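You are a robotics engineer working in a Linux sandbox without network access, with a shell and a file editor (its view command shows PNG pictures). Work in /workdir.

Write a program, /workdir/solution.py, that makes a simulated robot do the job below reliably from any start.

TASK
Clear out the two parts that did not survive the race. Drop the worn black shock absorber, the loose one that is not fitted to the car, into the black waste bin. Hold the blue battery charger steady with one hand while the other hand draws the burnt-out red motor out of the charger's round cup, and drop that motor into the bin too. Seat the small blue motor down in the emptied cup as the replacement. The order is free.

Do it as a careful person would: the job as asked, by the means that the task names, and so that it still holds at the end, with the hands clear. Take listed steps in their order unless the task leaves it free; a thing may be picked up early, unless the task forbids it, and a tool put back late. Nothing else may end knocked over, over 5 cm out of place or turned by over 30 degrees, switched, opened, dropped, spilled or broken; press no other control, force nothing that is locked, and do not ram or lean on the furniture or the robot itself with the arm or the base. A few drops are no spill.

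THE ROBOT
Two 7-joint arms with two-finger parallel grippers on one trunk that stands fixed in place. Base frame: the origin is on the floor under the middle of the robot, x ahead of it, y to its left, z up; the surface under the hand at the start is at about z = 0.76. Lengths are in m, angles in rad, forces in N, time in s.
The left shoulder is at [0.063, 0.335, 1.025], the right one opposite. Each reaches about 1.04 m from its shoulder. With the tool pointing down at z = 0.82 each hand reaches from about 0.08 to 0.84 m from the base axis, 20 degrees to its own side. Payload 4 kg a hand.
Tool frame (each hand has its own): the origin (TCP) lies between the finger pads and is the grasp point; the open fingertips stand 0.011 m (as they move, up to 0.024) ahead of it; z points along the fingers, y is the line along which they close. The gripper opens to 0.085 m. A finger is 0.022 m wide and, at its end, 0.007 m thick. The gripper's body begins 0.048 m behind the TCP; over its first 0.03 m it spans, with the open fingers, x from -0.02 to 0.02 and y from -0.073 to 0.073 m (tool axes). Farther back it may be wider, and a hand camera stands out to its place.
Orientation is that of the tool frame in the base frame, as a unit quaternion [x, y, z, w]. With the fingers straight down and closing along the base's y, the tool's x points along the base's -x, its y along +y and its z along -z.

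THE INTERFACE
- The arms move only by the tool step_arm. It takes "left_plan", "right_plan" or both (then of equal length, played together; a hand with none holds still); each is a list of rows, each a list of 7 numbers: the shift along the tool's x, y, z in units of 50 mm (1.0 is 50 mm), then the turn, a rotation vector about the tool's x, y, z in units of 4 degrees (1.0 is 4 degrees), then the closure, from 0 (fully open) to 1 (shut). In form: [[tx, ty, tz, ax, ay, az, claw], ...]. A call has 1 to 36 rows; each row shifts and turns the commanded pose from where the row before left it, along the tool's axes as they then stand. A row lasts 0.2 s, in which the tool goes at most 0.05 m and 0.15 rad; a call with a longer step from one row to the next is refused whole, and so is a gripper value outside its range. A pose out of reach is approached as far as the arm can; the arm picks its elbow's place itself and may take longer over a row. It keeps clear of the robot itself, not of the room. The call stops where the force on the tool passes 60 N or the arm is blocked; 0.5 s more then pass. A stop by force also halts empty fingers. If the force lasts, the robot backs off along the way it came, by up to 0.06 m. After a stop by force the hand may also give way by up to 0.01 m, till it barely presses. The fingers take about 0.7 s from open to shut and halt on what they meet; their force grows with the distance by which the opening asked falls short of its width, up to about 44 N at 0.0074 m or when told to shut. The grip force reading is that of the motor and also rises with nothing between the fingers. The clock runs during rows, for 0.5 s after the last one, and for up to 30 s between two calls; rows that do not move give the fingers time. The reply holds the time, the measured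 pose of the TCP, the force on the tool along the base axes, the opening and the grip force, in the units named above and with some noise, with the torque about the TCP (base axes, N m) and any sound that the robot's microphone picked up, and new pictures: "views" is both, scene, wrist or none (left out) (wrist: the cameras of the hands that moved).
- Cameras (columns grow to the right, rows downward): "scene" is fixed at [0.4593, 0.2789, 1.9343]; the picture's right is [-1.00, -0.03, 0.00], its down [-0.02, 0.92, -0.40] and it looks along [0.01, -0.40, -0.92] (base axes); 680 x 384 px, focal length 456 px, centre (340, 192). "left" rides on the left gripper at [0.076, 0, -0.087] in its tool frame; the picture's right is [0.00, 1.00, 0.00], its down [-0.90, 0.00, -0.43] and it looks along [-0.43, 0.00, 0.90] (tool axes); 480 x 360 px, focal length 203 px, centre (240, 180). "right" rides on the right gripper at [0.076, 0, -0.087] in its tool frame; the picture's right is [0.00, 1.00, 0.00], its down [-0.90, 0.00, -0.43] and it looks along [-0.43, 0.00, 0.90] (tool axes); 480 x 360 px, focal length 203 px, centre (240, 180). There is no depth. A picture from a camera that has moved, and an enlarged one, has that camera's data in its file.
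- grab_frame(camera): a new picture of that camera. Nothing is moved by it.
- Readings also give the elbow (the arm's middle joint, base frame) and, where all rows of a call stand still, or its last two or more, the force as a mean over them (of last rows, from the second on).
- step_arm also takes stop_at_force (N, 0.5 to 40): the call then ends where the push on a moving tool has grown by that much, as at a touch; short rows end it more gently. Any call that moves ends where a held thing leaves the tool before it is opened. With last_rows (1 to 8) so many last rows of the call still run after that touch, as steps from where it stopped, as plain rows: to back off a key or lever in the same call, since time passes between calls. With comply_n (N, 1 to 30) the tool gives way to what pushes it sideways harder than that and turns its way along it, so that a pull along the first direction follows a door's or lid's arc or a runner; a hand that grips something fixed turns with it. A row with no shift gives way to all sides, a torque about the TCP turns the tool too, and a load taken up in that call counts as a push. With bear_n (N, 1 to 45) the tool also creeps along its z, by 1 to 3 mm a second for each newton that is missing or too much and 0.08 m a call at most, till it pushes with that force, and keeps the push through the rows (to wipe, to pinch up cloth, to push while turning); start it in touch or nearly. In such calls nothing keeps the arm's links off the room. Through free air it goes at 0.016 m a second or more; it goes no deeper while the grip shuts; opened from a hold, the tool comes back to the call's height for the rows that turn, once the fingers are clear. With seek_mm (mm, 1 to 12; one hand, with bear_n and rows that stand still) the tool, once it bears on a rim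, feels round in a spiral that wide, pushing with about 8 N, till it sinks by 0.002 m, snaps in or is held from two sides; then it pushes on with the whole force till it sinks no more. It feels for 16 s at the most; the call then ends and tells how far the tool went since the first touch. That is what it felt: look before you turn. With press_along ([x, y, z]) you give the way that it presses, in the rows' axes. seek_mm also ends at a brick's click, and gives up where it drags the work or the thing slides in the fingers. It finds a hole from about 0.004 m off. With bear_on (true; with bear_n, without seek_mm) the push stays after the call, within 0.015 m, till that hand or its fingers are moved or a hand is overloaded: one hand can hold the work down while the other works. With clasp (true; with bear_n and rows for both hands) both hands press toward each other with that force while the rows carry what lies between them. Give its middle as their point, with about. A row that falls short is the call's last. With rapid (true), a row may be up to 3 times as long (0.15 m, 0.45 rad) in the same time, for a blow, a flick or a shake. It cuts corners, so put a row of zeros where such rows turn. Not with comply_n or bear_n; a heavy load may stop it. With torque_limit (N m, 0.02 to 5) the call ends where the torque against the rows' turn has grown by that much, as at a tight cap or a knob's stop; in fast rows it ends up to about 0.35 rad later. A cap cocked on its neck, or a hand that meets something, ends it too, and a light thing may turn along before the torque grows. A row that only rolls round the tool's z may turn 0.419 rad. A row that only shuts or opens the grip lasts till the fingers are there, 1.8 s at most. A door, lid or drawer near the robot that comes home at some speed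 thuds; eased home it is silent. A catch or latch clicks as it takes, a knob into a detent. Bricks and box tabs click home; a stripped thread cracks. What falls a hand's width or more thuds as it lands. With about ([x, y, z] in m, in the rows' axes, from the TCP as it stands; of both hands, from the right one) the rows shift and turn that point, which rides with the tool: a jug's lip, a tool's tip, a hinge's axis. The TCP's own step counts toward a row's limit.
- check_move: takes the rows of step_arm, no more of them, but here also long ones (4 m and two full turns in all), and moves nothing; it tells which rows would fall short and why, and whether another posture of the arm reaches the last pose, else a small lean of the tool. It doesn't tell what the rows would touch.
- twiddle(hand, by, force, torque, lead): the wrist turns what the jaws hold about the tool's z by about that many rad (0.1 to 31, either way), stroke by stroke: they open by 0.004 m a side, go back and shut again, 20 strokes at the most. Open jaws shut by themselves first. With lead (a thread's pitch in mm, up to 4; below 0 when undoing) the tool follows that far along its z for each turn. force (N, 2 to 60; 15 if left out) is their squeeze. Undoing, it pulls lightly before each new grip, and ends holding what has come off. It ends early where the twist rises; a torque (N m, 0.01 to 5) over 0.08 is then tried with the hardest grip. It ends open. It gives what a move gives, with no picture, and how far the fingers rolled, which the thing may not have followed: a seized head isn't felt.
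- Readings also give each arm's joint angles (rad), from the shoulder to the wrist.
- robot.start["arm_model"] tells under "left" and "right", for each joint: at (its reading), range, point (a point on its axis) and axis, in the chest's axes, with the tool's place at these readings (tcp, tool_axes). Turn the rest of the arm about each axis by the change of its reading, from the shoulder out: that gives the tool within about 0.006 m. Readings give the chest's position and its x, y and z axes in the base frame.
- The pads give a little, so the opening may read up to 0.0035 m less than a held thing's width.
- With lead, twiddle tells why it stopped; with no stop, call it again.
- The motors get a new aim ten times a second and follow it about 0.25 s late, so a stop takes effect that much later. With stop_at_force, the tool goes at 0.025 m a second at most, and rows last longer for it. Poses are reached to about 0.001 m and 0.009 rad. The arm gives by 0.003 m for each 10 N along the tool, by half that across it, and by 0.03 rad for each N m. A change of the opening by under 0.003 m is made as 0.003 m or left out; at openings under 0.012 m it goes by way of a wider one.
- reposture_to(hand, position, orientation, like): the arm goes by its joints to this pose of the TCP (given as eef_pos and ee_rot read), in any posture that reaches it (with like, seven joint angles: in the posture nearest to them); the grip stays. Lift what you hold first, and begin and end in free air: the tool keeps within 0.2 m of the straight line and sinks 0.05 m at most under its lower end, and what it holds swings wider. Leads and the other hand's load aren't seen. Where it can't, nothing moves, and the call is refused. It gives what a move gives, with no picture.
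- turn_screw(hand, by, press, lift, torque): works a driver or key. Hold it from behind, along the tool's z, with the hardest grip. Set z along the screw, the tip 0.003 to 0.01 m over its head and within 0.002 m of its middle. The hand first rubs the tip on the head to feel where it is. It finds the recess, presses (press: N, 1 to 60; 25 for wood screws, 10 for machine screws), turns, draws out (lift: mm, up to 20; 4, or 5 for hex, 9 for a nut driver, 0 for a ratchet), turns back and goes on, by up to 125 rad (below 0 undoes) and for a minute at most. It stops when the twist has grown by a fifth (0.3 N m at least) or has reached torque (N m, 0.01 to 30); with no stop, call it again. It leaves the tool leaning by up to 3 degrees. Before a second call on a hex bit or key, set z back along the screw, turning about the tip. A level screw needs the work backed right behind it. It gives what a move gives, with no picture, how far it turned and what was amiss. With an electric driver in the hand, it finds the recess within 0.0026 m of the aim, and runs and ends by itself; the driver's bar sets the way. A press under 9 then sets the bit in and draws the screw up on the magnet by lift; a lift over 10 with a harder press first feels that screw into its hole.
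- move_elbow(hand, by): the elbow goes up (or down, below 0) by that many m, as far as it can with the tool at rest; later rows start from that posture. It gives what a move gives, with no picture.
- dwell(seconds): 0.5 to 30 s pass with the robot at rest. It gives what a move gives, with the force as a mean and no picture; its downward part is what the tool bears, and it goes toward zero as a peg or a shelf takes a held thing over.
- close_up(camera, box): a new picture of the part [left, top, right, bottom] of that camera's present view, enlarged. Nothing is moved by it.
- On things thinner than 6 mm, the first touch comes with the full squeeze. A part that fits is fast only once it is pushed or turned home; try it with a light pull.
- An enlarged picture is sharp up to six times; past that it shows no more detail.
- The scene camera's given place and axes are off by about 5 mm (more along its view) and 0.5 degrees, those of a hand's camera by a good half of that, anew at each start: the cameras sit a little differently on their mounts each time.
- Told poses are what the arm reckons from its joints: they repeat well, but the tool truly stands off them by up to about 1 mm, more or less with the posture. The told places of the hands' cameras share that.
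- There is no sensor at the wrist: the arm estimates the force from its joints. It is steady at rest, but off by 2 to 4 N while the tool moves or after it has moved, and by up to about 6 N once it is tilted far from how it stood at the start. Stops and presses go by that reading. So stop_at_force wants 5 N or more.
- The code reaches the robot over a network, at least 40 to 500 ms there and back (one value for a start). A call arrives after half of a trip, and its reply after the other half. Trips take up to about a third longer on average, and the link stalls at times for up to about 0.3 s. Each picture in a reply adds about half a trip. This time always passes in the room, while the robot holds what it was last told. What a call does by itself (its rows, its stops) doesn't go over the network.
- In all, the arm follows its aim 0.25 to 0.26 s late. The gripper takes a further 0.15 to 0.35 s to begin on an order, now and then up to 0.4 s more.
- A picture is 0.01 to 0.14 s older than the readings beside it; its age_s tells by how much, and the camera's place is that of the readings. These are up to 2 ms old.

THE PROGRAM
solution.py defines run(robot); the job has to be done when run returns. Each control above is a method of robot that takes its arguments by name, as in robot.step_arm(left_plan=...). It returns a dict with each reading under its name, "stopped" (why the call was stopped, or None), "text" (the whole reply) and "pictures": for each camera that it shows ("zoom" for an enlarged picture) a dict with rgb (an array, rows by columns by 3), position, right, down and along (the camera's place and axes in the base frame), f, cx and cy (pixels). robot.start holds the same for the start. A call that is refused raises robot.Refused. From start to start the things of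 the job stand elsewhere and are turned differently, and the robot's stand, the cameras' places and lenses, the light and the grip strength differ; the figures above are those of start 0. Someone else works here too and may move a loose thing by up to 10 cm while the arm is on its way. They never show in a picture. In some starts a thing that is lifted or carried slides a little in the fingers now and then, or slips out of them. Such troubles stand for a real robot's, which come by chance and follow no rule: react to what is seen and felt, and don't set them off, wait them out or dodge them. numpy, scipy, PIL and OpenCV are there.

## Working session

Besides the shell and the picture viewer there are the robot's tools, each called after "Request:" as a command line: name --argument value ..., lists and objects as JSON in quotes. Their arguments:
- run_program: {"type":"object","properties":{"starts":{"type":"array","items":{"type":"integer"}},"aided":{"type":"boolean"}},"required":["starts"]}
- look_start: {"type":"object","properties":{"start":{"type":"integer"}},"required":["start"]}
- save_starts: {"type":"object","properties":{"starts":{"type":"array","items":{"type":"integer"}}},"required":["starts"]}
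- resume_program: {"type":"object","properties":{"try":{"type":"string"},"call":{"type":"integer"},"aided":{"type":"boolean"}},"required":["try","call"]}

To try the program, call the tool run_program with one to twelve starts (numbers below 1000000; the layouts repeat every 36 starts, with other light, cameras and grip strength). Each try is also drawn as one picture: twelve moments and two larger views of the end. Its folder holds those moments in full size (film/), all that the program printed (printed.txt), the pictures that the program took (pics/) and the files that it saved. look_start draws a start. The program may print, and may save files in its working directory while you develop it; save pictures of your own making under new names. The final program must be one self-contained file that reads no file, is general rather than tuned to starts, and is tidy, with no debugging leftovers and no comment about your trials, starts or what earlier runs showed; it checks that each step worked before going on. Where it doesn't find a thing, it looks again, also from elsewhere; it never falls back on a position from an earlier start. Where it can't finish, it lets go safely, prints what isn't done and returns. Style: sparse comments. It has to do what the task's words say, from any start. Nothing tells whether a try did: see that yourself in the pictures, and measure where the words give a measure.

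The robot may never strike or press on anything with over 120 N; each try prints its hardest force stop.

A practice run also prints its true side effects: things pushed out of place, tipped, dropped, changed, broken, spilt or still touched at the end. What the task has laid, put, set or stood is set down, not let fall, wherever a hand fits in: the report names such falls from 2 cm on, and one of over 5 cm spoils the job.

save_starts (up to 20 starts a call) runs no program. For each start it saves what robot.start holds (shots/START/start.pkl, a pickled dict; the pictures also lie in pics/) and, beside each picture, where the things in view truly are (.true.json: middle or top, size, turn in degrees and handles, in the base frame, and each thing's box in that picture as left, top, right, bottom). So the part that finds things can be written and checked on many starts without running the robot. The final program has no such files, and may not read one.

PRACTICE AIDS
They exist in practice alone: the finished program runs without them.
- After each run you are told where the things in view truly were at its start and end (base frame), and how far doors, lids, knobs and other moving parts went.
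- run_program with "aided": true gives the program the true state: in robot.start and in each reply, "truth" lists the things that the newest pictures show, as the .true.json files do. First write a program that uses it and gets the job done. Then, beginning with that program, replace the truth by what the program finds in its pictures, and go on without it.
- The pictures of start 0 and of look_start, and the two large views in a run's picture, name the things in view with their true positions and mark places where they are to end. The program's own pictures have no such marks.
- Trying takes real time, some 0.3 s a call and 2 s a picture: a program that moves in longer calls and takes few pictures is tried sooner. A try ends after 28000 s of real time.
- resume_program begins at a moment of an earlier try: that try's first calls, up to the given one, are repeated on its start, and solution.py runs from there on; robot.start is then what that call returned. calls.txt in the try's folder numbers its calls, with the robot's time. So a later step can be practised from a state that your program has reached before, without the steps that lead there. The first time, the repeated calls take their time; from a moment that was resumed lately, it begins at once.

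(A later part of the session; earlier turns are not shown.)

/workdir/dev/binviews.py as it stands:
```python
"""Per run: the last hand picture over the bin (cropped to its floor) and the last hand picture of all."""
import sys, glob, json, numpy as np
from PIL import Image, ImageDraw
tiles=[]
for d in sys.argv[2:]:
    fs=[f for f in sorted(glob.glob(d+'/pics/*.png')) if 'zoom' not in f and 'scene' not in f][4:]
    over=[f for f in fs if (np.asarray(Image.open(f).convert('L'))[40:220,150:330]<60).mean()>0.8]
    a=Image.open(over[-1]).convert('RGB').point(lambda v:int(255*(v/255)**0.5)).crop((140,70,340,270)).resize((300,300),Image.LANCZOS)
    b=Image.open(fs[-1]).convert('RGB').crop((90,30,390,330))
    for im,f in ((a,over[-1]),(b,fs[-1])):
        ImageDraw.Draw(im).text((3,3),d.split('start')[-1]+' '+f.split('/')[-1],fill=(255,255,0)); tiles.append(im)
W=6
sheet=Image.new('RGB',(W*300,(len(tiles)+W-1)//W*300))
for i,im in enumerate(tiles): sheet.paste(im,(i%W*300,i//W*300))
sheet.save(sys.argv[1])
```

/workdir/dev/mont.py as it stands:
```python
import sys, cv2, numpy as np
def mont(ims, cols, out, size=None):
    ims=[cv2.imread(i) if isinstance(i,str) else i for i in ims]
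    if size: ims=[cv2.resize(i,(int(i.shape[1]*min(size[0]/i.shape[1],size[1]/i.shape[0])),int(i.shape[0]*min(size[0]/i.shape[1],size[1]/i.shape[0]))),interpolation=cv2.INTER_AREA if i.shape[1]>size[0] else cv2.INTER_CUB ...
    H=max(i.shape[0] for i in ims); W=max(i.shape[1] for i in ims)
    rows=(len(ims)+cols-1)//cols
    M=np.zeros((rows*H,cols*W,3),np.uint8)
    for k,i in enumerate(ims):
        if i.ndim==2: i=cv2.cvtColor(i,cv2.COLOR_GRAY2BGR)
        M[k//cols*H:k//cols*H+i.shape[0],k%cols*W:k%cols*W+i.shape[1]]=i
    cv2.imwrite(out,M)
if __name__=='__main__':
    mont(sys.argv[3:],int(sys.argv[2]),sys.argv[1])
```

```bash
cd /workdir; cat dev/p3b_sight.py; cat dev/cord1.py; cat dev/rl.py
```

```text
class Sight:
    """Keeps track of where the things are."""

    SURE = {"bin": 0.45, "charger": 0.24, "red": 0.45, "blue": 0.45, "shock": 0.42}
    CELLS = np.dstack(np.meshgrid(np.arange(0.1, 1.15, 0.004), np.arange(-0.8, 0.8, 0.004), [0.0]))

    def __init__(self, pilot):
        self.pilot, self.known = pilot, {}
        self.lost = {"shock": None, "blue": None}  # things to be found, and where they last were
        self.glimpsed = set()  # things seen only in passing
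        self.white, self.mount = {}, {}
        self.dark = np.zeros((2, *self.CELLS.shape[:2]), bool)
        self.lumps, self.cords = np.empty((2, 0, 3))

    def solids(self, without=()):
        solids = [solid for name, pose in self.known.items() if name not in without for solid in SOLIDS[name](pose)]
        return solids + [post(lump, 0.02, 0.825) for lump in self.lumps]

    def cords_near(self, point, reach):
        return [post(cord, 0.003, cord[2] + 0.01) for cord in self.cords if np.linalg.norm(cord - point) < reach]

    def ground(self, point):
        if "charger" in self.known and within(DECK, local(self.known["charger"], point)):
            return DECK_Z
        xy = local(board_of(self.known["bench"]), point)
        return BOARD_Z if within(BOARD, xy) else PLATE_Z if within(PLATE, xy) else TABLE_Z

    def cup(self):
        return np.r_[placed(self.known["charger"], CUP), CUP_FLOOR_Z]

    def in_cup(self, name):
        if name not in self.known or "charger" not in self.known:
            return False
        off = self.known[name][0] - self.cup()
        return self.known[name][1][2, 2] > 0.98 and abs(off[2]) < 0.008 and np.hypot(*off[:2]) < 0.009

    def in_bin(self, point, margin):
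        return np.linalg.norm((point - self.known["bin"][0])[..., :2], axis=-1) < BIN_RADIUS - margin

    def board_edge(self):
        """If the shock absorber lies too close along the pit board for a finger: the way out from that edge,
        and the shift along it that gets it past the board's free corner."""
        (middle, rotation), board = self.known["shock"], board_of(self.known["bench"])
        xy = local(board, middle)
        off = np.abs(xy) - BOARD[1::2]
        k = np.argmax(off)
        out, sense = board[1][:, k] * np.sign(xy[k]), -1 if k else 1
        if middle[2] > BOARD_Z + 0.003 or off[k] > 0.026 or abs(out @ rotation[:, 2]) > 0.5:
            return None
        return out, board[1][:, 1 - k] * (sense * (BOARD[1::2][1 - k] + 0.037) - xy[1 - k])

    def note(self, name, pose):
        riders = [motor for motor in ("red", "blue") if name == "charger" and self.in_cup(motor)]
        self.known[name] = pose
        self.lost.pop(name, None)
        self.glimpsed.discard(name)
        for motor in riders:
            self.known[motor] = upright(*self.cup())

    def view(self, camera, picture, load=True):
        pilot = self.pilot
        bodies = [pilot.arms[h].body(pilot.joints(h), pilot.balls(h) if load else hand_balls(pilot.width(h))) for h in HANDS]
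        if camera in self.mount:
            picture = {**picture, "position": picture["position"] + pilot.pose(camera)[1] @ self.mount[camera]}
        view = View(picture, self.white.get(camera), np.vstack([body[0][0] for body in bodies]),
                    np.concatenate([body[1] for body in bodies]) * 1.1 + 0.001)
        self.white[camera] = view.white
        return view

    def look(self, camera):
        picture = self.pilot.call("grab_frame", camera=camera)["pictures"][camera]
        if camera in HANDS and camera not in self.mount:
            self.mount[camera] = mount_error(self.view(camera, picture), self.pilot.pose(camera), self.pilot.width(camera))
        view, bench = self.view(camera, picture), self.known.get("bench")
        if bench:
            self.known["bench"] = bench[0] + view.bench_error(bench), bench[1]
        return view

    def zoom(self, camera, view, name, pose, load=True):
        """An enlarged view of the thing."""
        pixels = np.clip(np.vstack([outline[2] for outline in view.outlines(name, pose)]), 0, view.size)
        share = np.clip(np.max((np.ptp(pixels, axis=0) * 1.1 + 30) / view.size), 0.25, 1)
        corner = np.clip((pixels.min(0) + pixels.max(0) - share * view.size) / 2, 0, (1 - share) * view.size)
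        frame = [int(v) for v in (*corner, *(corner + share * view.size))]
        return self.view(camera, self.pilot.call("close_up", camera=camera, box=frame)["pictures"]["zoom"], load)

    def orient(self):
        """Finds the bench, the bin and the charger, with the wrists turned anew for each further look."""
        pilot, views = self.pilot, []
        for roll in (0, 1.2, -2.4):
            for hand in HANDS if roll else ():
                pilot.glide(hand, [(pilot.aim[hand][0], pilot.aim[hand][1] @ turn(UP, roll))])
            views += [self.look(camera) for camera in ("scene", *HANDS)]
            (best, rough), (second, _) = overlay(views, "bench", TABLE_Z, 0.77, 0.01, np.radians(np.arange(0, 360, 5)), 2)
            yaws = yaw_of(rough) + np.radians(np.arange(-3, 4))
            self.known["bench"] = overlay(views, "bench", TABLE_Z, 0.77, 0.004, yaws, 1)[0][1]
            for name in ("bin", "charger"):
                score, pose = self.candidates(views, name)[0]
                if score > self.SURE[name]:
                    self.known[name] = pose
            if best > 1.1 * second and len(self.known) == 3:
                break
        if best <= 1.1 * second or "bin" not in self.known:
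            raise Trouble("the bench and the bin cannot be made out")
        for view in views:
            self.note_clutter(view)

    def may_lie(self, view, point):
        """Whether the view could show a loose thing here, rather than something of like colour on the bench."""
        xy, tall = local(self.known["bench"], point), [box(self.known["bench"], *part) for part in FIXTURES + CALIPER]
        line = point + UP * 0.01 + unit(view.eye - point) * np.arange(0.01, 0.25, 0.015)[:, None]
        return within(TABLE, xy, 0.02) and distance_to(tall, line).min() > -0.008

    def candidates(self, views, name):
        """Likenesses and poses of the thing in the pictures, the best first."""
        if name == "bin":
            poses = overlay(views, name, TABLE_Z, 0.98, 0.01, np.zeros(1))
            return best_first(polish(views, name, pose, 0.02) for _, pose in poses)
        if name == "charger":
            poses = overlay(views, name, DECK_Z, DECK_Z, 0.005, np.radians(np.arange(0, 360, 10)), 4)
            return best_first(polish(views, name, pose, 0.008, 0.1) for _, pose in poses)
        found = []
        for view in views:
            for pixel in view.blobs(LOOKS[name][0][0], BOARD_Z):
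                levels = [level for level in (TABLE_Z, BOARD_Z, DECK_Z) if self.may_lie(view, view.on_level(pixel, level + 0.01))]
                poses = [(view.on_level(pixel, level + height) - r @ middle_of(name), r)
                         for level in levels for r, height in rests(name, level)
                         if abs(self.ground(view.on_level(pixel, level + height)) - level) < 0.007]
                poses = best_first((likeness([view], name, pose), pose) for pose in poses)
                if poses and poses[0][0] > -0.15:
                    poses = best_first(polish([view], name, pose, 0.003, 0.15, (1,)) for _, pose in poses[:12])
                    found.append(best_first(polish([view], name, pose, 0.002, 0.08) for _, pose in poses[:3])[0])
        return best_first(found)

    def settle(self, view, name, pose):
        """Fits the thing to the picture's edges, and then to the surface that it stands or lies on."""
        if name == "charger":
            base, rotation = view.fit(name, pose, [0.01, 0.01, 0.0015, 0, 0, 0.05])
            return np.r_[base[:2], DECK_Z], rotation
        free = view.fit(name, pose, [0.01, 0.01, 0.008, 0.15, 0.15, 0.15])
        middle, axis = free[0] + free[1] @ middle_of(name), free[1][:, 2]
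        if axis[2] > 0.975:
            rotation, height, swing = np.eye(3), middle_of(name)[2], 0
        elif abs(axis[2]) < (0.35 if name == "shock" else 0.2):
            rotation, height, swing = pointing(unit(axis * [1, 1, 0])), SHOCK_RADIUS if name == "shock" else MOTOR_RADIUS, 0.1
        else:
            return free
        length = np.outer((-0.018, 0, 0.018), rotation[:, 2])
        around = middle + 0.005 * heading(np.arange(8) * np.pi / 4)
        levels = np.array([max(map(self.ground, place + length)) for place in around])
        misses = middle[2] + 0.002 - height - levels
        if np.abs(misses).min() > (0.006 + 0.02 * np.linalg.norm(view.eye - middle) if swing else 0.025):
            return free
        middle = view.on_level(view.project(middle), levels[np.argmin(np.abs(misses))] + height)
        return view.fit(name, (middle - rotation @ middle_of(name), rotation), [0.005, 0.005, 0, 0, 0, swing], reach=0.003)

    def in_sight(self, view, name):
        pose = self.known[name]
        middle = pose[0] + pose[1] @ middle_of(name) * [1, 1, 0] + UP * 0.02
        line = middle + (view.eye - middle) * np.linspace(0.1, 1, 15)[:, None]
        return view.likeness(name, pose)[1] > 0.75 and distance_to(self.solids((name,)), line).min() > 0.01

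    def forget(self, name):
        if name in self.known and name not in ("bin", "charger"):
            self.lost[name] = self.known.pop(name)[0]

    def detect(self, name, hand, view):
        """Looks for the thing in a hand's view, first where it was, and makes sure of it in an enlarged view."""
        def guesses():
            if name in self.known:
                yield self.near_known(view, name)
            yield from self.candidates([view], name)[:3]

        for score, pose in guesses():
            if score > 0.5 * self.SURE[name]:
                near = self.zoom(hand, view, name, pose)
                tries = [(0, pose)] + ([] if name == "charger" else self.candidates([near], name)[:1])
                fits = [(rough, self.settle(near, name, guess)) for rough, guess in tries]
                fits = [(likeness([near], name, fit), rough, fit) for rough, fit in fits]
                score, pose = max(max(fit[:2]) for fit in fits), best_first(fits)[0][2]
            if score > self.SURE[name]:
                self.note(name, pose)
                return True
        return False

    def near_known(self, view, name):
        return polish([view], name, self.known[name], 0.004, 0.05)

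    def has_moved(self, name, hand):
        view = self.look(hand)
        score, pose = self.near_known(view, name)
        return view.likeness(name, self.known[name])[1] > 0.4 and (
            score < 0.3 * self.SURE[name] or np.linalg.norm(pose[0] - self.known[name][0]) > 0.012)

    def review(self, view, but):
        """Takes note of what else the view shows: things that have moved, and clutter."""
        for name in [name for name in ("charger", "red", "blue", "shock") if name != but]:
            gone = name in self.known and self.in_sight(view, name) and self.near_known(view, name)[0] < 0.1
            if gone:
                self.forget(name)
            if gone or name in self.lost:
                score, pose = next(iter(self.candidates([view], name)), (0, None))
                if score > self.SURE[name]:
                    self.note(name, pose)
                    self.glimpsed.add(name)
        self.note_clutter(view)

    def note_clutter(self, view):
        """Maps dark things on the open bench: thick ones like the charger's plug, and thin ones like its cord."""
        bench, close = self.known["bench"], view.eye[2] < TABLE_Z + 0.48
        solids = [solid for name, pose in self.known.items() if name != "bench" for solid in SOLIDS[name](pose)]
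        solids += [box(bench, *fixture[:4], max(fixture[4], 0.81)) for fixture in FIXTURES]
        free = cv2.erode(view.free, np.ones((9, 9)), borderValue=0)
        free[int(0.62 * len(free)):] *= view.eye[2] > 1.6
        open_bench = within(TABLE, local(bench, self.CELLS), -0.02) & ~within(PLATE, local(board_of(bench), self.CELLS), 0.025)
        found = []
        for dark, level, size, usable in zip(self.dark, (0.795, 0.768), (7, 1), (True, close)):
            points = self.CELLS + UP * level
            pixels = view.project(points)
            now = sample(view.colour.max(2), pixels) < np.where(dark, 0.58, 0.48)
            news = usable & open_bench & (now != dark) & (sample(free, pixels) > 0.9) & (unit(view.eye - points)[..., 2] > 0.72)
            feet = view.eye + (points[news] - view.eye) * (view.eye[2] - TABLE_Z) / (view.eye[2] - level)
            lines = feet[:, None] + (view.eye - feet)[:, None] * np.linspace(0, 1, 20)[:, None] ** 2
            news[news] = distance_to(solids, lines).min(1) > 0.008
            dark[news] = now[news]
            spots = points[cv2.erode(np.uint8(dark), cv2.getStructuringElement(cv2.MORPH_ELLIPSE, (size, size))) > 0]
            spots = spots[np.unique(spots // 0.012, axis=0, return_index=True)[1]]
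            found.append(spots[distance_to(solids, spots) > 0.015])
        xy = local(board_of(bench), found[1])
        self.lumps = found[0][distance_to([box(bench, *FIXTURES[0])], found[0]) > 0.09]  # the cabinet's shade is as dark
        self.cords = found[1][within(BOARD, xy, -0.007) | ~within(BOARD, xy, 0.007)]

    def inspect(self, name, hand):
        """Looks at the thing from where the hand is, and searches for it if it is not to be seen from there."""
        view = self.look(hand)
        if self.detect(name, hand, view):
            self.review(view, name)
        else:
            self.search(name)

    def search(self, name):
        """Looks over the bench from above, place by place, till the thing is seen."""
        self.forget(name)
        bench = self.known["bench"]
        places = placed(bench, [(-0.05, -0.05), (0.0, 0.1), (-0.3, 0.0), (-0.55, 0.05), (-0.3, 0.33), (-0.55, 0.35),
                                (-0.18, -0.3), (-0.42, -0.25), (-0.62, -0.2), (-0.5, -0.5), (-0.15, -0.52)])
        hints, last = [], self.known[name][0] if name in self.known else self.lost.get(name)
        if last is not None:
            places = places[np.argsort(np.linalg.norm(places - last[:2], axis=1))]
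            hints = [pose[0][:2] for score, pose in self.candidates([self.look("scene")], name)[:1] if score > 0.25]
            hints.append(last[:2])
        for place in (*hints, *places):
            hand = self.look_down_on(np.r_[place, BOARD_Z + 0.02])
            if hand:
                view = self.look(hand)
                if self.detect(name, hand, view):
                    self.review(view, name)
                    return
                self.note_clutter(view)
        raise Missing(f"the {NAMES[name]} is nowhere to be seen")

    def need(self, name):
        if name not in self.known:
            self.search(name)

    def look_down_on(self, point):
        """Brings a free hand's camera over the point, and tells which; None if neither gets there."""
        pilot, solids, found = self.pilot, self.solids(), []
        azimuth, tilt, roll, distance = grid(np.radians(np.arange(0, 360, 30)), np.radians([0, 15, 30, 45, 60]),
                                             np.radians(np.arange(0, 360, 45)), [0.27, 0.35, 0.43])
        rotation = leaning(azimuth, tilt, roll)
        line = rotation @ unit(np.array([-0.2, 0, 1]))
        eye = point - line * distance[:, None]
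        clear = distance_to(solids, point + (eye - point)[:, None] * np.linspace(0.3, 1, 8)[:, None]).min(1)
        merit = -5 * line[:, 2] - 5 * distance + 25 * np.minimum(clear, 0.04)
        for hand in [h for h in HANDS if h != pilot.busy and not len(pilot.load[h])]:
            q, index = pilot.arms[hand].postures(eye - rotation @ CAMERA, rotation, (0.0,))
            if len(q):
                good = (pilot.arms[hand].slack(q) > 0.2) & (pilot.clearance(hand, q, solids) > 0.03) & (clear[index] > 0)
                score = merit[index] - 0.3 * np.linalg.norm(q - pilot.joints(hand), axis=1)
                found += [(score[k], hand, q[k]) for k in np.flatnonzero(good)]
        for _, hand, q in best_first(found)[:30:10]:
            try:
                if pilot.claw[hand] < 1:
                    pilot.grip(hand, 0)
                pilot.travel(hand, q, solids)
            except NoWay:
                continue
            return hand
        return None

    def follow_charger(self):
        """Follows the charger in the scene camera, if it has been moved."""
        view, was = self.look("scene"), self.known["charger"]
        here, _ = polish([view], "charger", was, 0.004, shares=(1,))
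        score, pose = self.candidates([view], "charger")[0]
        if (view.likeness("charger", was)[1] > 0.4 and score > max(here + 0.15, 1.3 * self.SURE["charger"])
                and 0.02 < np.linalg.norm(pose[0] - was[0]) < 0.13):
            self.note("charger", pose)

    def follow_bin(self, camera):
        """Makes sure of the bin, if the camera shows its rim; the scene camera is only good for large shifts."""
        rim = self.look(camera).rim_near(self.known["bin"][0])
        if rim is not None and (camera in HANDS or not self.in_bin(rim, BIN_RADIUS - 0.035)):
            self.note("bin", upright(*rim[:2], TABLE_Z))
        return rim is not None

    def in_hand(self, hand, name, grasp, view):
        """The held motor's pose in the tool frame, as the hand's camera sees it now."""
        p, r = self.pilot.pose(hand)
        pose = (p + r @ grasp[0], r @ grasp[1])
        near = self.zoom(hand, view, name, pose, load=False)
        fits = []
        for tilt, slide in itertools.product((None, -0.4, -0.2, 0.0, 0.2, 0.4), (0.0, 0.009, 0.018)):
            swing = turn(r[:, 1], tilt or 0.0)
            fit = near.fit(name, (p + swing @ (pose[0] - p) - UP * slide, swing @ pose[1]),
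                           [0.005, 0.001, 0.005, 0, 0 if tilt is None else 0.2, 0], r)
            support = near.likeness(name, fit)[0] + 0.2 * np.log(1 + len(near.edges(name, fit, 2)[0]))
            fits.append((support + 0.1 * (tilt is None) - 3 * slide, fit))
        fit = best_first(fits)[0][1]
        return ((fit[0] - p) @ r, r.T @ fit[1]) if near.likeness(name, fit)[0] > 0.3 else grasp
import sys,time; sys.path.insert(0,'/workdir/dev')
from rl import *
SPACE=np.stack(np.meshgrid(np.arange(0.1,1.15,0.005),np.arange(-0.8,0.8,0.005),np.arange(0.768,0.87,0.008)),-1).reshape(320,-1,3).astype('f4')
class Cord:
    def __init__(s,sight): s.sight=sight; s.reset()
    def reset(s): s.seen,s.air=np.zeros((2,*SPACE.shape[:2]),bool); s.posts=np.empty((0,3))
    def add(s,view):
        sight=s.sight; bench=sight.known['bench']
        if view.eye[2]>TABLE_Z+0.48: return
        solids=[solid for name,pose in sight.known.items() if name!='bench' for solid in SOLIDS[name](pose)]
        solids+=[box(bench,*f[:4],max(f[4],0.81)) for f in FIXTURES]
        free=cv2.erode(view.free,np.ones((9,9)),borderValue=0); free[int(0.62*len(free)):]=0
        light=view.colour.max(2)
        k=2*int(view.f*0.005/max(view.eye[2]-0.8,0.1))+1
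        disc=cv2.getStructuringElement(cv2.MORPH_ELLIPSE,(k,k))
        thin=cv2.erode(light/cv2.morphologyEx(light,cv2.MORPH_CLOSE,np.ones((2*k+1,2*k+1))).clip(0.3),disc)
        dark=cv2.erode(light,disc)
        px=view.project(SPACE); ok=sample(free,px)>0.9
        dark,thin=sample(dark,px),sample(thin,px)
        s.air|=ok&(dark>0.58)
        news=ok&(dark<0.48)&(thin<0.6)&~s.air&~s.seen
        pts=SPACE[news]
        feet=view.eye+(pts-view.eye)*(view.eye[2]-0.766)/(view.eye[2]-pts[:,2:])
        xy=local(board_of(bench),feet)
        good=(within(TABLE,local(bench,feet),-0.02)&~within(PLATE,xy,0.025)&(within(BOARD,xy,-0.014)|~within(BOARD,xy,0.014))&(unit(view.eye-pts)[:,2]>0.6))
        lines=feet[good][:,None]+(view.eye-feet[good])[:,None]*np.linspace(0,1,20)[:,None]**2
        good[good]=distance_to(solids+[box(bench,*c) for c in CALIPER],lines).min(1)>0.01
        s.seen[news]=good
        pts=SPACE[s.seen&~s.air]; pts=pts[distance_to(solids,pts)>0.012]
        s.pts=pts
        pts=pts[np.argsort(-pts[:,2])]
        s.posts=pts[np.unique(pts[:,:2]//0.01,axis=0,return_index=True)[1]]
def draw(sight,posts,tag):
    b=sight.known['bench']; im=np.full((330,300,3),255,np.uint8)
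    def P(xy): q=local(b,np.atleast_2d(xy)); return np.int32(np.c_[(0.25-q[:,1])*600,(0.1-q[:,0])*600])
    for n,pose in sight.known.items():
        for cx,cy,yaw,hx,hy,r,lo,hi in SOLIDS[n](pose):
            if hi<0.77 or lo>0.9: continue
            if hx: cv2.polylines(im,[P(placed(upright(cx,cy,0,yaw),[(-hx,-hy),(hx,-hy),(hx,hy),(-hx,hy)]))],True,(150,150,150))
            else: cv2.circle(im,tuple(P([cx,cy])[0].tolist()),int(abs(r)*600),(150,150,150))
    for p in posts:
        c=cv2.applyColorMap(np.uint8([[np.clip((p[2]-0.76)/0.11,0,1)*255]]),cv2.COLORMAP_JET)[0,0].tolist()
        cv2.circle(im,tuple(P(p[:2])[0].tolist()),3,c,-1)
    cv2.putText(im,f'{tag} n{len(posts)}',(3,14),0,0.5,(0,0,0),1); return im
if __name__=='__main__':
  rows=[]
  for run in sys.argv[1:]:
    L,pilot,sight=load(run); c=Cord(sight); ims=[]; T=0; N=0
    for i,l in enumerate(L[:-1]):
        if l['zoom'] or l['cam']=='scene' or 'bench' not in l['known']: continue
        _,v=at(L,pilot,sight,l['n'])
        nxt=[m for m in L[i+1:] if not m['zoom']]
        if nxt: sight.known=dict(nxt[0]['known']) if not L[i+1]['zoom'] else {**nxt[0]['known']}
        if not L[i+1]['zoom']: continue   # only views that are inspected
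        t=time.time(); c.add(v); T+=time.time()-t; N+=1
        ims.append(draw(sight,c.posts,f"{run[9:]}({int(run[9:])%36}) {l['n']}"))
    print(run,len(ims),round(T/N,2))
    pick=[0,2,len(ims)-3]
    rows+= [ims[k] for k in pick]
  while len(rows)%6: rows.append(rows[0]*0)
  cv2.imwrite('/workdir/v/y.png',np.vstack([np.hstack(rows[i:i+6]) for i in range(0,len(rows),6)]))
"""Replay helper: rebuild views from a run's log."""
import sys,pickle,glob; sys.path.insert(0,'/workdir/dev')
from mont import mont
exec(open('/workdir/dev/clean.py').read())
class Rb:
    def __init__(s,st): s.start=st
def load(run):
    d=pickle.load(open(f'/workdir/runs/{run}/log.pkl','rb'))
    pilot=Pilot(Rb(d['start'])); sight=Sight(pilot); sight.white=d['white']; sight.mount=d['mount']
    return d['log'],pilot,sight
def at(L,pilot,sight,n,load=True):
    l=[l for l in L if l['n']==n][0]; pilot.state=l['state']; pilot.load=dict(l['load']); sight.known=dict(l['known'])
    for h in HANDS: pilot.aim[h]=pilot.pose(h)
    return l,sight.view(l['cam'],l['pic'],load)
def show(v,items=(),k=1):
    im=np.clip(v.colour[:,:,::-1]*200,0,255); im=(im*(0.55+0.45*v.free[...,None])+(1-v.free[...,None])*[0,40,0]).astype(np.uint8)
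    im=cv2.resize(im,None,fx=k,fy=k,interpolation=cv2.INTER_CUBIC)
    for n,pose in items:
        for _,_,poly in v.outlines(n,pose): cv2.polylines(im,[np.round(np.clip((poly+.5)*k-.5,-1e4,1e4)*16).astype(np.int32)],True,(0,255,255),1,cv2.LINE_AA,4)
    return im
if __name__=='__main__':
    ims=[]
    for a in sys.argv[1:]:
        if '_' in a: L,pilot,sight=load(a+'/..' if False else a); tag=a; continue
        l,v=at(L,pilot,sight,int(a))
        im=show(v,[(n,p) for n,p in l['known'].items() if n in(('red','blue','shock','bin') if 'B' in sys.argv[0:1]+[__import__('os').environ.get('B','')] else ('red','blue','shock'))]); cv2.putText(im,f'{tag} {a}',(3,14),0,0.5,(0,0,255),1); ims.append(cv2.resize(im,(480,360)))
    while len(ims)%3 and len(ims)>3: ims.append(ims[0]*0)
    cv2.imwrite('/workdir/v/rl.png',np.vstack([np.hstack(ims[i:i+3]) for i in range(0,len(ims),3)]))
```

```bash
cd /workdir/runs; python ../dev/binviews.py /workdir/v/x.png 054_start720002 054_start738695 054_start776081 054_start782312; ls 055_start763619 054_start763619 054_start763619/pics | head -120; cat ../dev/harness.py; cat ../dev/build.sh
```

```text
054_start763619:
calls.txt
film
film.png
pics
printed.txt
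solution.py

054_start763619/pics:
000_left.json
000_left.png
000_right.json
000_right.png
000_scene.json
000_scene.png
001_scene.json
001_scene.png
002_left.json
002_left.png
003_right.json
003_right.png
007_left.json
007_left.png
010_left.json
010_left.png
011_zoom.json
011_zoom.png
016_left.json
016_left.png
017_zoom.json
017_zoom.png
020_left.json
020_left.png
022_left.json
022_left.png
031_right.json
031_right.png
032_zoom.json
032_zoom.png
035_right.json
035_right.png
037_right.json
037_right.png
046_scene.json
046_scene.png
049_right.json
049_right.png
055_right.json
055_right.png
060_left.json
060_left.png
062_zoom.json
062_zoom.png
067_left.json
067_left.png
068_zoom.json
068_zoom.png
073_left.json
073_left.png
075_left.json
075_left.png
080_scene.json
080_scene.png
084_left.json
084_left.png
090_left.json
090_left.png
097_left.json
097_left.png
098_zoom.json
098_zoom.png
102_left.json
102_left.png
103_zoom.json
103_zoom.png
105_left.json
105_left.png
108_left.json
108_left.png
114_left.json
114_left.png
115_zoom.json
115_zoom.png
116_zoom.json
116_zoom.png
121_left.json
121_left.png
122_zoom.json
122_zoom.png
124_zoom.json
124_zoom.png

055_start763619:
calls.txt
film
film.png
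pics
printed.txt
solution.py
st.pkl
wait.png


import pickle, time, traceback, functools
DBG = open("dbg.txt", "w")
LOG = []
def dbg(*a): print(*a, file=DBG, flush=True)
def _f(v, k=3): return "[" + " ".join(f"{x:.{k}f}" for x in np.ravel(v)) + "]"
def _desc(r):
    z = r.rotation[:, 2]
    return f"{r.hand[0]} {_f(r.position)} az{np.degrees(np.arctan2(z[1], z[0])):.0f} t{np.degrees(np.arccos(min(1, -z[2]))):.0f}{'v' if r.rotation[2, 0] < -0.05 else ''} w{r.width * 1000:.0f} m{r.merit:.1f}"
_run = run
_S = {"truth": {}, "pics": 0, "depth": 0}
def _wrap(cls, name, show=lambda *a, **k: "", res=None):
    f = getattr(cls, name)
    @functools.wraps(f)
    def g(self, *a, **k):
        pilot = getattr(self, "pilot", self)
        dbg(" " * _S["depth"] + f"{name} {show(*a, **k)} t={pilot.state['t']:.0f}")
        _S["depth"] += 1
        try:
            r = f(self, *a, **k)
            if res: dbg(" " * _S["depth"] + "->", res(self, r, *a))
            return r
        except Trouble as e:
            if not hasattr(e, "told"): dbg(" " * _S["depth"] + "!!", type(e).__name__, e); e.told = 1
            raise
        finally:
            _S["depth"] -= 1
    setattr(cls, name, g)
def _err(name, pose):
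    T = _S["truth"]
    key = {"bin": "waste bin", "charger": "battery charger", "shock": "shock absorber"}.get(name, "electric motor")
    c = pose[0] + (pose[1][:, 2] * 0.027 if name in ("red", "blue") else 0)
    ts = T.get(key)
    s = f"{_f(c)} " + (f"yaw{np.degrees(yaw_of(pose)):.0f}" if name in ("bin", "charger") else f"ax{_f(pose[1][:, 2], 2)}")
    if not ts: return s
    t = min(ts, key=lambda t: np.linalg.norm(c - t["centre"]))
    e = (c - t["centre"]) * 1000
    return s + f" err{_f(e[:2] if name in ('bin', 'charger') else e, 1)} true yaw{t['yaw']:.0f} tilt{t['tilt']:.0f}"
_call = Pilot.call
def _loud(self, tool, **a):
    try:
        r = _call(self, tool, **a)
    except NoWay as e:
        dbg("REFUSED", e, {k: _f(v) for k, v in a.items() if k in ("position", "like")}, [_f(self.joints(h)) for h in HANDS])
        raise
    if r.get("pictures"):
        _S["pics"] += 1
        for cam, pic in r["pictures"].items():
            LOG.append(dict(n=_S["pics"], cam=a.get("camera"), zoom=cam == "zoom", pic=pic, truth=r.get("truth"), known=dict(_S["job"].sight.known), clutter=(_S["job"].sight.lumps, _S["job"].sight.cords), load=dict(self.load),
                            held=(_S["job"].hand, _S["job"].held, _S["job"].grasp), state={k: v for k, v in self.state.items() if k not in ("pictures", "text", "truth")}))
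        now = {}
        for t in r.get("truth") or []:
            if "centre" in t: now.setdefault(t["name"], []).append(t)
        _S["truth"].update(now)
    extra = [l for l in r["text"].split("\n") if l and not l.startswith(("left_", "right_", "chest", "t:", "truth", "left joints", "right joints")) and "cx and cy" not in l]
    extra = [l[:170] for l in extra if "taken" not in l]
    if extra and not r.get("pictures"): dbg(" " * _S["depth"] + "#", tool, self.state["t"], extra)
    return r
Pilot.call = _loud
for _n in ("discard", "pick_up", "close_in"): _wrap(Job, _n, lambda n, *a: n)
for _n in ("seat_blue", "draw_red", "throw_away", "put_down", "hover", "push_out"): _wrap(Job, _n)
_wrap(Job, "carry", res=lambda s, r, *a: f"{_f(s.pilot.aim[s.hand][0])} tilt {np.degrees(np.arccos(-s.pilot.aim[s.hand][1][2, 2].clip(-1, 1))):.0f}")
_wrap(Job, "lower_into_bin", res=lambda s, r, *a: _f(s.pilot.aim[s.hand][0]))
_wrap(Job, "lower_into_cup", res=lambda s, r, *a: f"{r} base {_f(s.pilot.pose(s.hand)[0] + s.pilot.pose(s.hand)[1] @ s.grasp[0], 4)} F{_f(s.pilot.force(s.hand), 1)}")
_wrap(Job, "pinch", lambda n, r, *a: _desc(r), lambda s, _, n, r, *a: f"width {s.pilot.width(r.hand):.4f}")
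_wrap(Job, "come_to", lambda r: _desc(r))
_wrap(Pilot, "park", lambda h, *a: h)
_wrap(Sight, "search", lambda n: n)
_wrap(Sight, "orient", res=lambda s, r: f"bench {_f(s.known['bench'][0])} {np.degrees(yaw_of(s.known['bench'])):.0f} " + " ".join(_err(n, p) for n, p in s.known.items() if n != "bench"))
_wrap(Sight, "look_down_on", lambda p: _f(p), lambda s, r, *a: r)
_wrap(Sight, "in_hand", res=lambda s, r, h, n, g, v: f"pic{_S['pics']} moved {_f((r[0] - g[0]) * 1000, 1)} " + _err(n, (s.pilot.pose(h)[0] + s.pilot.pose(h)[1] @ r[0], s.pilot.pose(h)[1] @ r[1])))
_note, _forget, _detect, _review = Sight.note, Sight.forget, Sight.detect, Sight.review
def _n(self, name, pose): dbg(" " * _S["depth"] + f"= {name} pic{_S['pics']}", _err(name, pose)); _note(self, name, pose)
def _g(self, name):
    if name in self.known: dbg(" " * _S["depth"] + f"forget {name} pic{_S['pics']}")
    _forget(self, name)
def _d(self, name, hand, view):
    r = _detect(self, name, hand, view)
    if not r: dbg(" " * _S["depth"] + f"NOT SEEN {name} pic{_S['pics']}")
    return r
_clutter = Sight.note_clutter
def _r(self, view):
    was = self.lumps; _clutter(self, view)
    if was.shape != self.lumps.shape and len(self.lumps): dbg(" " * _S["depth"] + f"lumps {len(self.lumps)} {_f(self.lumps.min(0))} {_f(self.lumps.max(0))} cords {len(self.cords)}")
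Sight.note, Sight.forget, Sight.detect, Sight.note_clutter = _n, _g, _d, _r
_init = Job.__init__
def _i(self, robot):
    _init(self, robot); _S["job"] = self
    for h in HANDS:
        if self.pilot.width(h) < 0.08: self.pilot.grip(h, OPEN)
Job.__init__ = _i
def run(robot):
    try:
        _run(robot)
    except Exception:
        dbg(traceback.format_exc()); print("CRASH", traceback.format_exc()[-300:])
    finally:
        s = _S["job"].sight
        dbg("end t", _S["job"].pilot.state["t"], "cpu", round(time.process_time()))
        pickle.dump(dict(log=LOG, white=s.white, mount=s.mount, start={k: v for k, v in robot.start.items() if k != "pictures"}), open("log.pkl", "wb"))
#!/bin/bash
cd /workdir
cat dev/p1_model.py dev/p2_pilot.py dev/p3_vision.py dev/p3b_sight.py dev/p4_job.py > dev/clean.py
if [ "$1" = final ]; then cp dev/clean.py solution.py; else cat dev/clean.py dev/harness.py > solution.py; fi
python -m py_compile solution.py && wc -l dev/clean.py; rm -rf __pycache__
```

View /workdir/v/x.png

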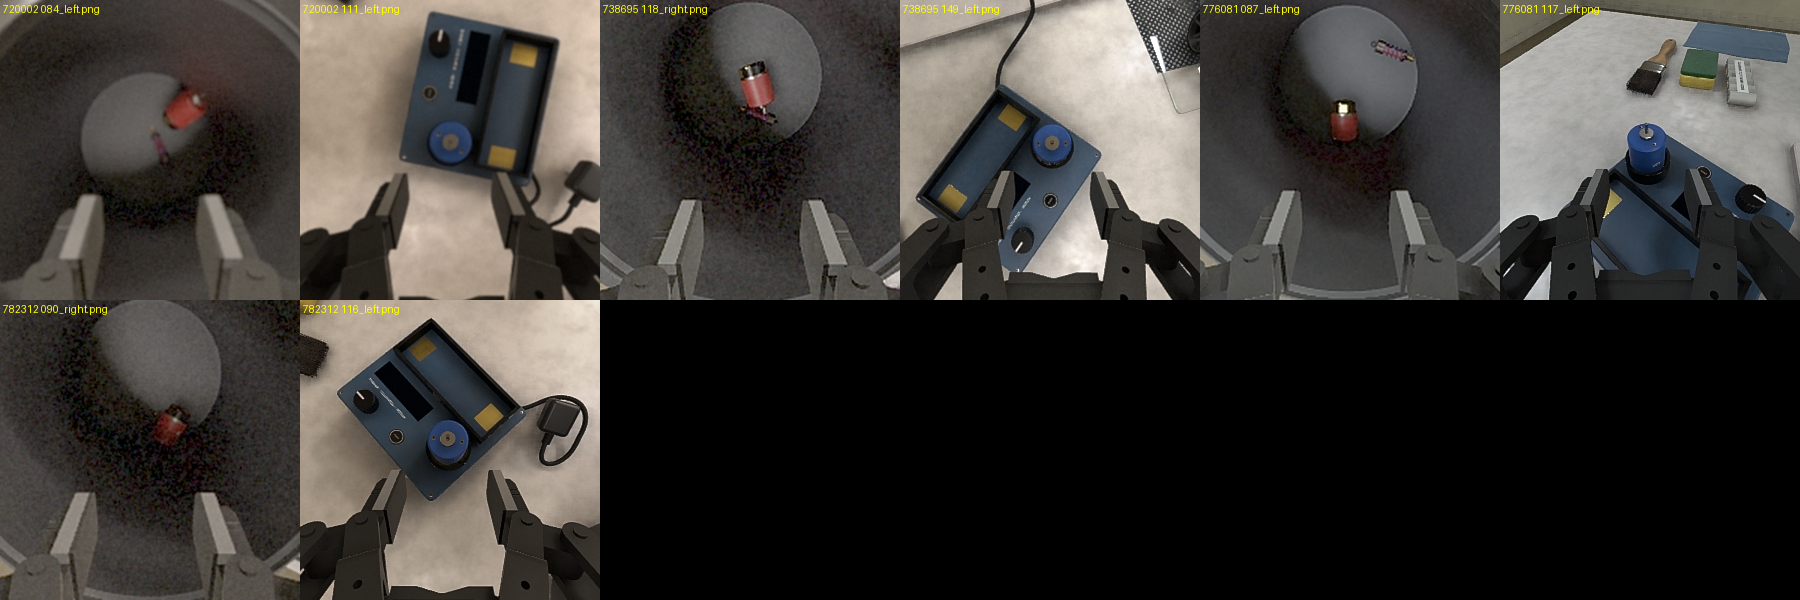

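```bash
cd /workdir/runs/054_start782312; ls pics | tr '\n' ' '; python - <<'E'
import cv2,numpy as np,glob
fs=sorted(glob.glob('pics/*_right.png'))
fs=[f for f in fs if 70<int(f[5:8])<95]
print(fs)
ims=[]
for f in fs[-3:]:
    im=cv2.imread(f).astype('f4'); im=cv2.GaussianBlur(im,(0,0),0.9)
    im=np.clip((im/255)**0.6*330,0,255).astype('u1')[0:260,110:370]
    ims.append(cv2.resize(im,None,fx=2.2,fy=2.2,interpolation=cv2.INTER_CUBIC))
cv2.imwrite('/workdir/v/x.png',np.hstack(ims))
E
```

```text
000_left.json 000_left.png 000_right.json 000_right.png 000_scene.json 000_scene.png 001_scene.json 001_scene.png 002_left.json 002_left.png 003_right.json 003_right.png 008_left.json 008_left.png 009_zoom.json 009_zoom.png 014_left.json 014_left.png 016_zoom.json 016_zoom.png 018_left.json 018_left.png 021_left.json 021_left.png 031_right.json 031_right.png 032_zoom.json 032_zoom.png 036_right.json 036_right.png 038_right.json 038_right.png 047_scene.json 047_scene.png 050_right.json 050_right.png 056_right.json 056_right.png 062_left.json 062_left.png 063_zoom.json 063_zoom.png 070_right.json 070_right.png 071_zoom.json 071_zoom.png 073_right.json 073_right.png 076_right.json 076_right.png 081_scene.json 081_scene.png 084_right.json 084_right.png 090_right.json 090_right.png 096_left.json 096_left.png 097_zoom.json 097_zoom.png 100_left.json 100_left.png 102_left.json 102_left.png 108_left.json 108_left.png 109_zoom.json 109_zoom.png 110_zoom.json 110_zoom.png 116_left.json 116_left.png 117_zoom.json 117_zoom.png 118_zoom.json 118_zoom.png ['pics/073_right.png', 'pics/076_right.png', 'pics/084_right.png', 'pics/090_right.png']
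```

View /workdir/v/x.png

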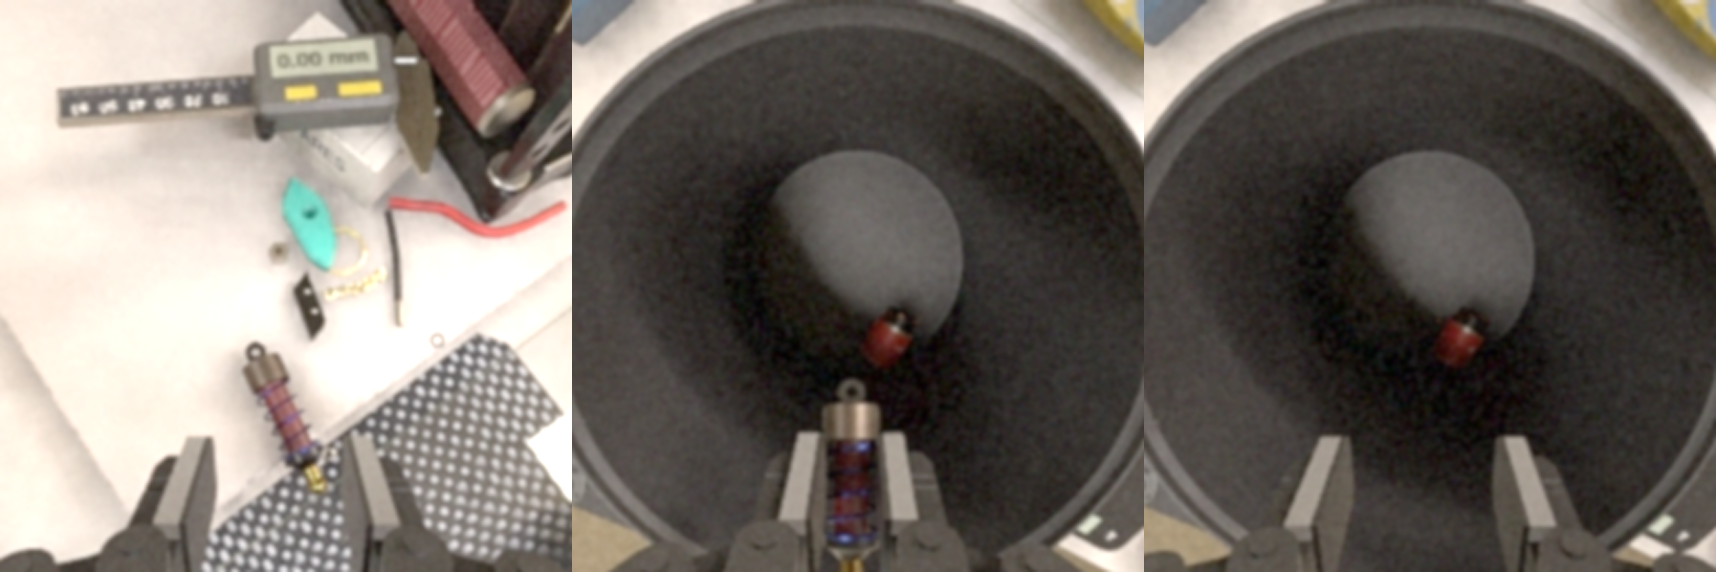

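```bash
cd /workdir/runs; sed -n 83,92p 054_start782312/calls.txt | cut -c1-220; echo; cd 054_start763619; python - <<'E'
import cv2,numpy as np,glob
fs=['pics/060_left.png','pics/062_zoom.png','pics/067_left.png','pics/073_left.png','pics/075_left.png','pics/080_scene.png']
ims=[cv2.resize(cv2.imread(f),(600,450),interpolation=cv2.INTER_CUBIC) for f in fs]
cv2.imwrite('/workdir/v/x.png',np.vstack([np.hstack(ims[:3]),np.hstack(ims[3:])]))
E
```

```text
83 164.7 s step_arm
84 170.3 s step_arm
85 170.5 s grab_frame
86 171.0 s close_up
87 171.8 s close_up
88 173.2 s step_arm
89 176.2 s step_arm
90 177.6 s step_arm
91 179.4 s step_arm
92 179.7 s grab_frame
```

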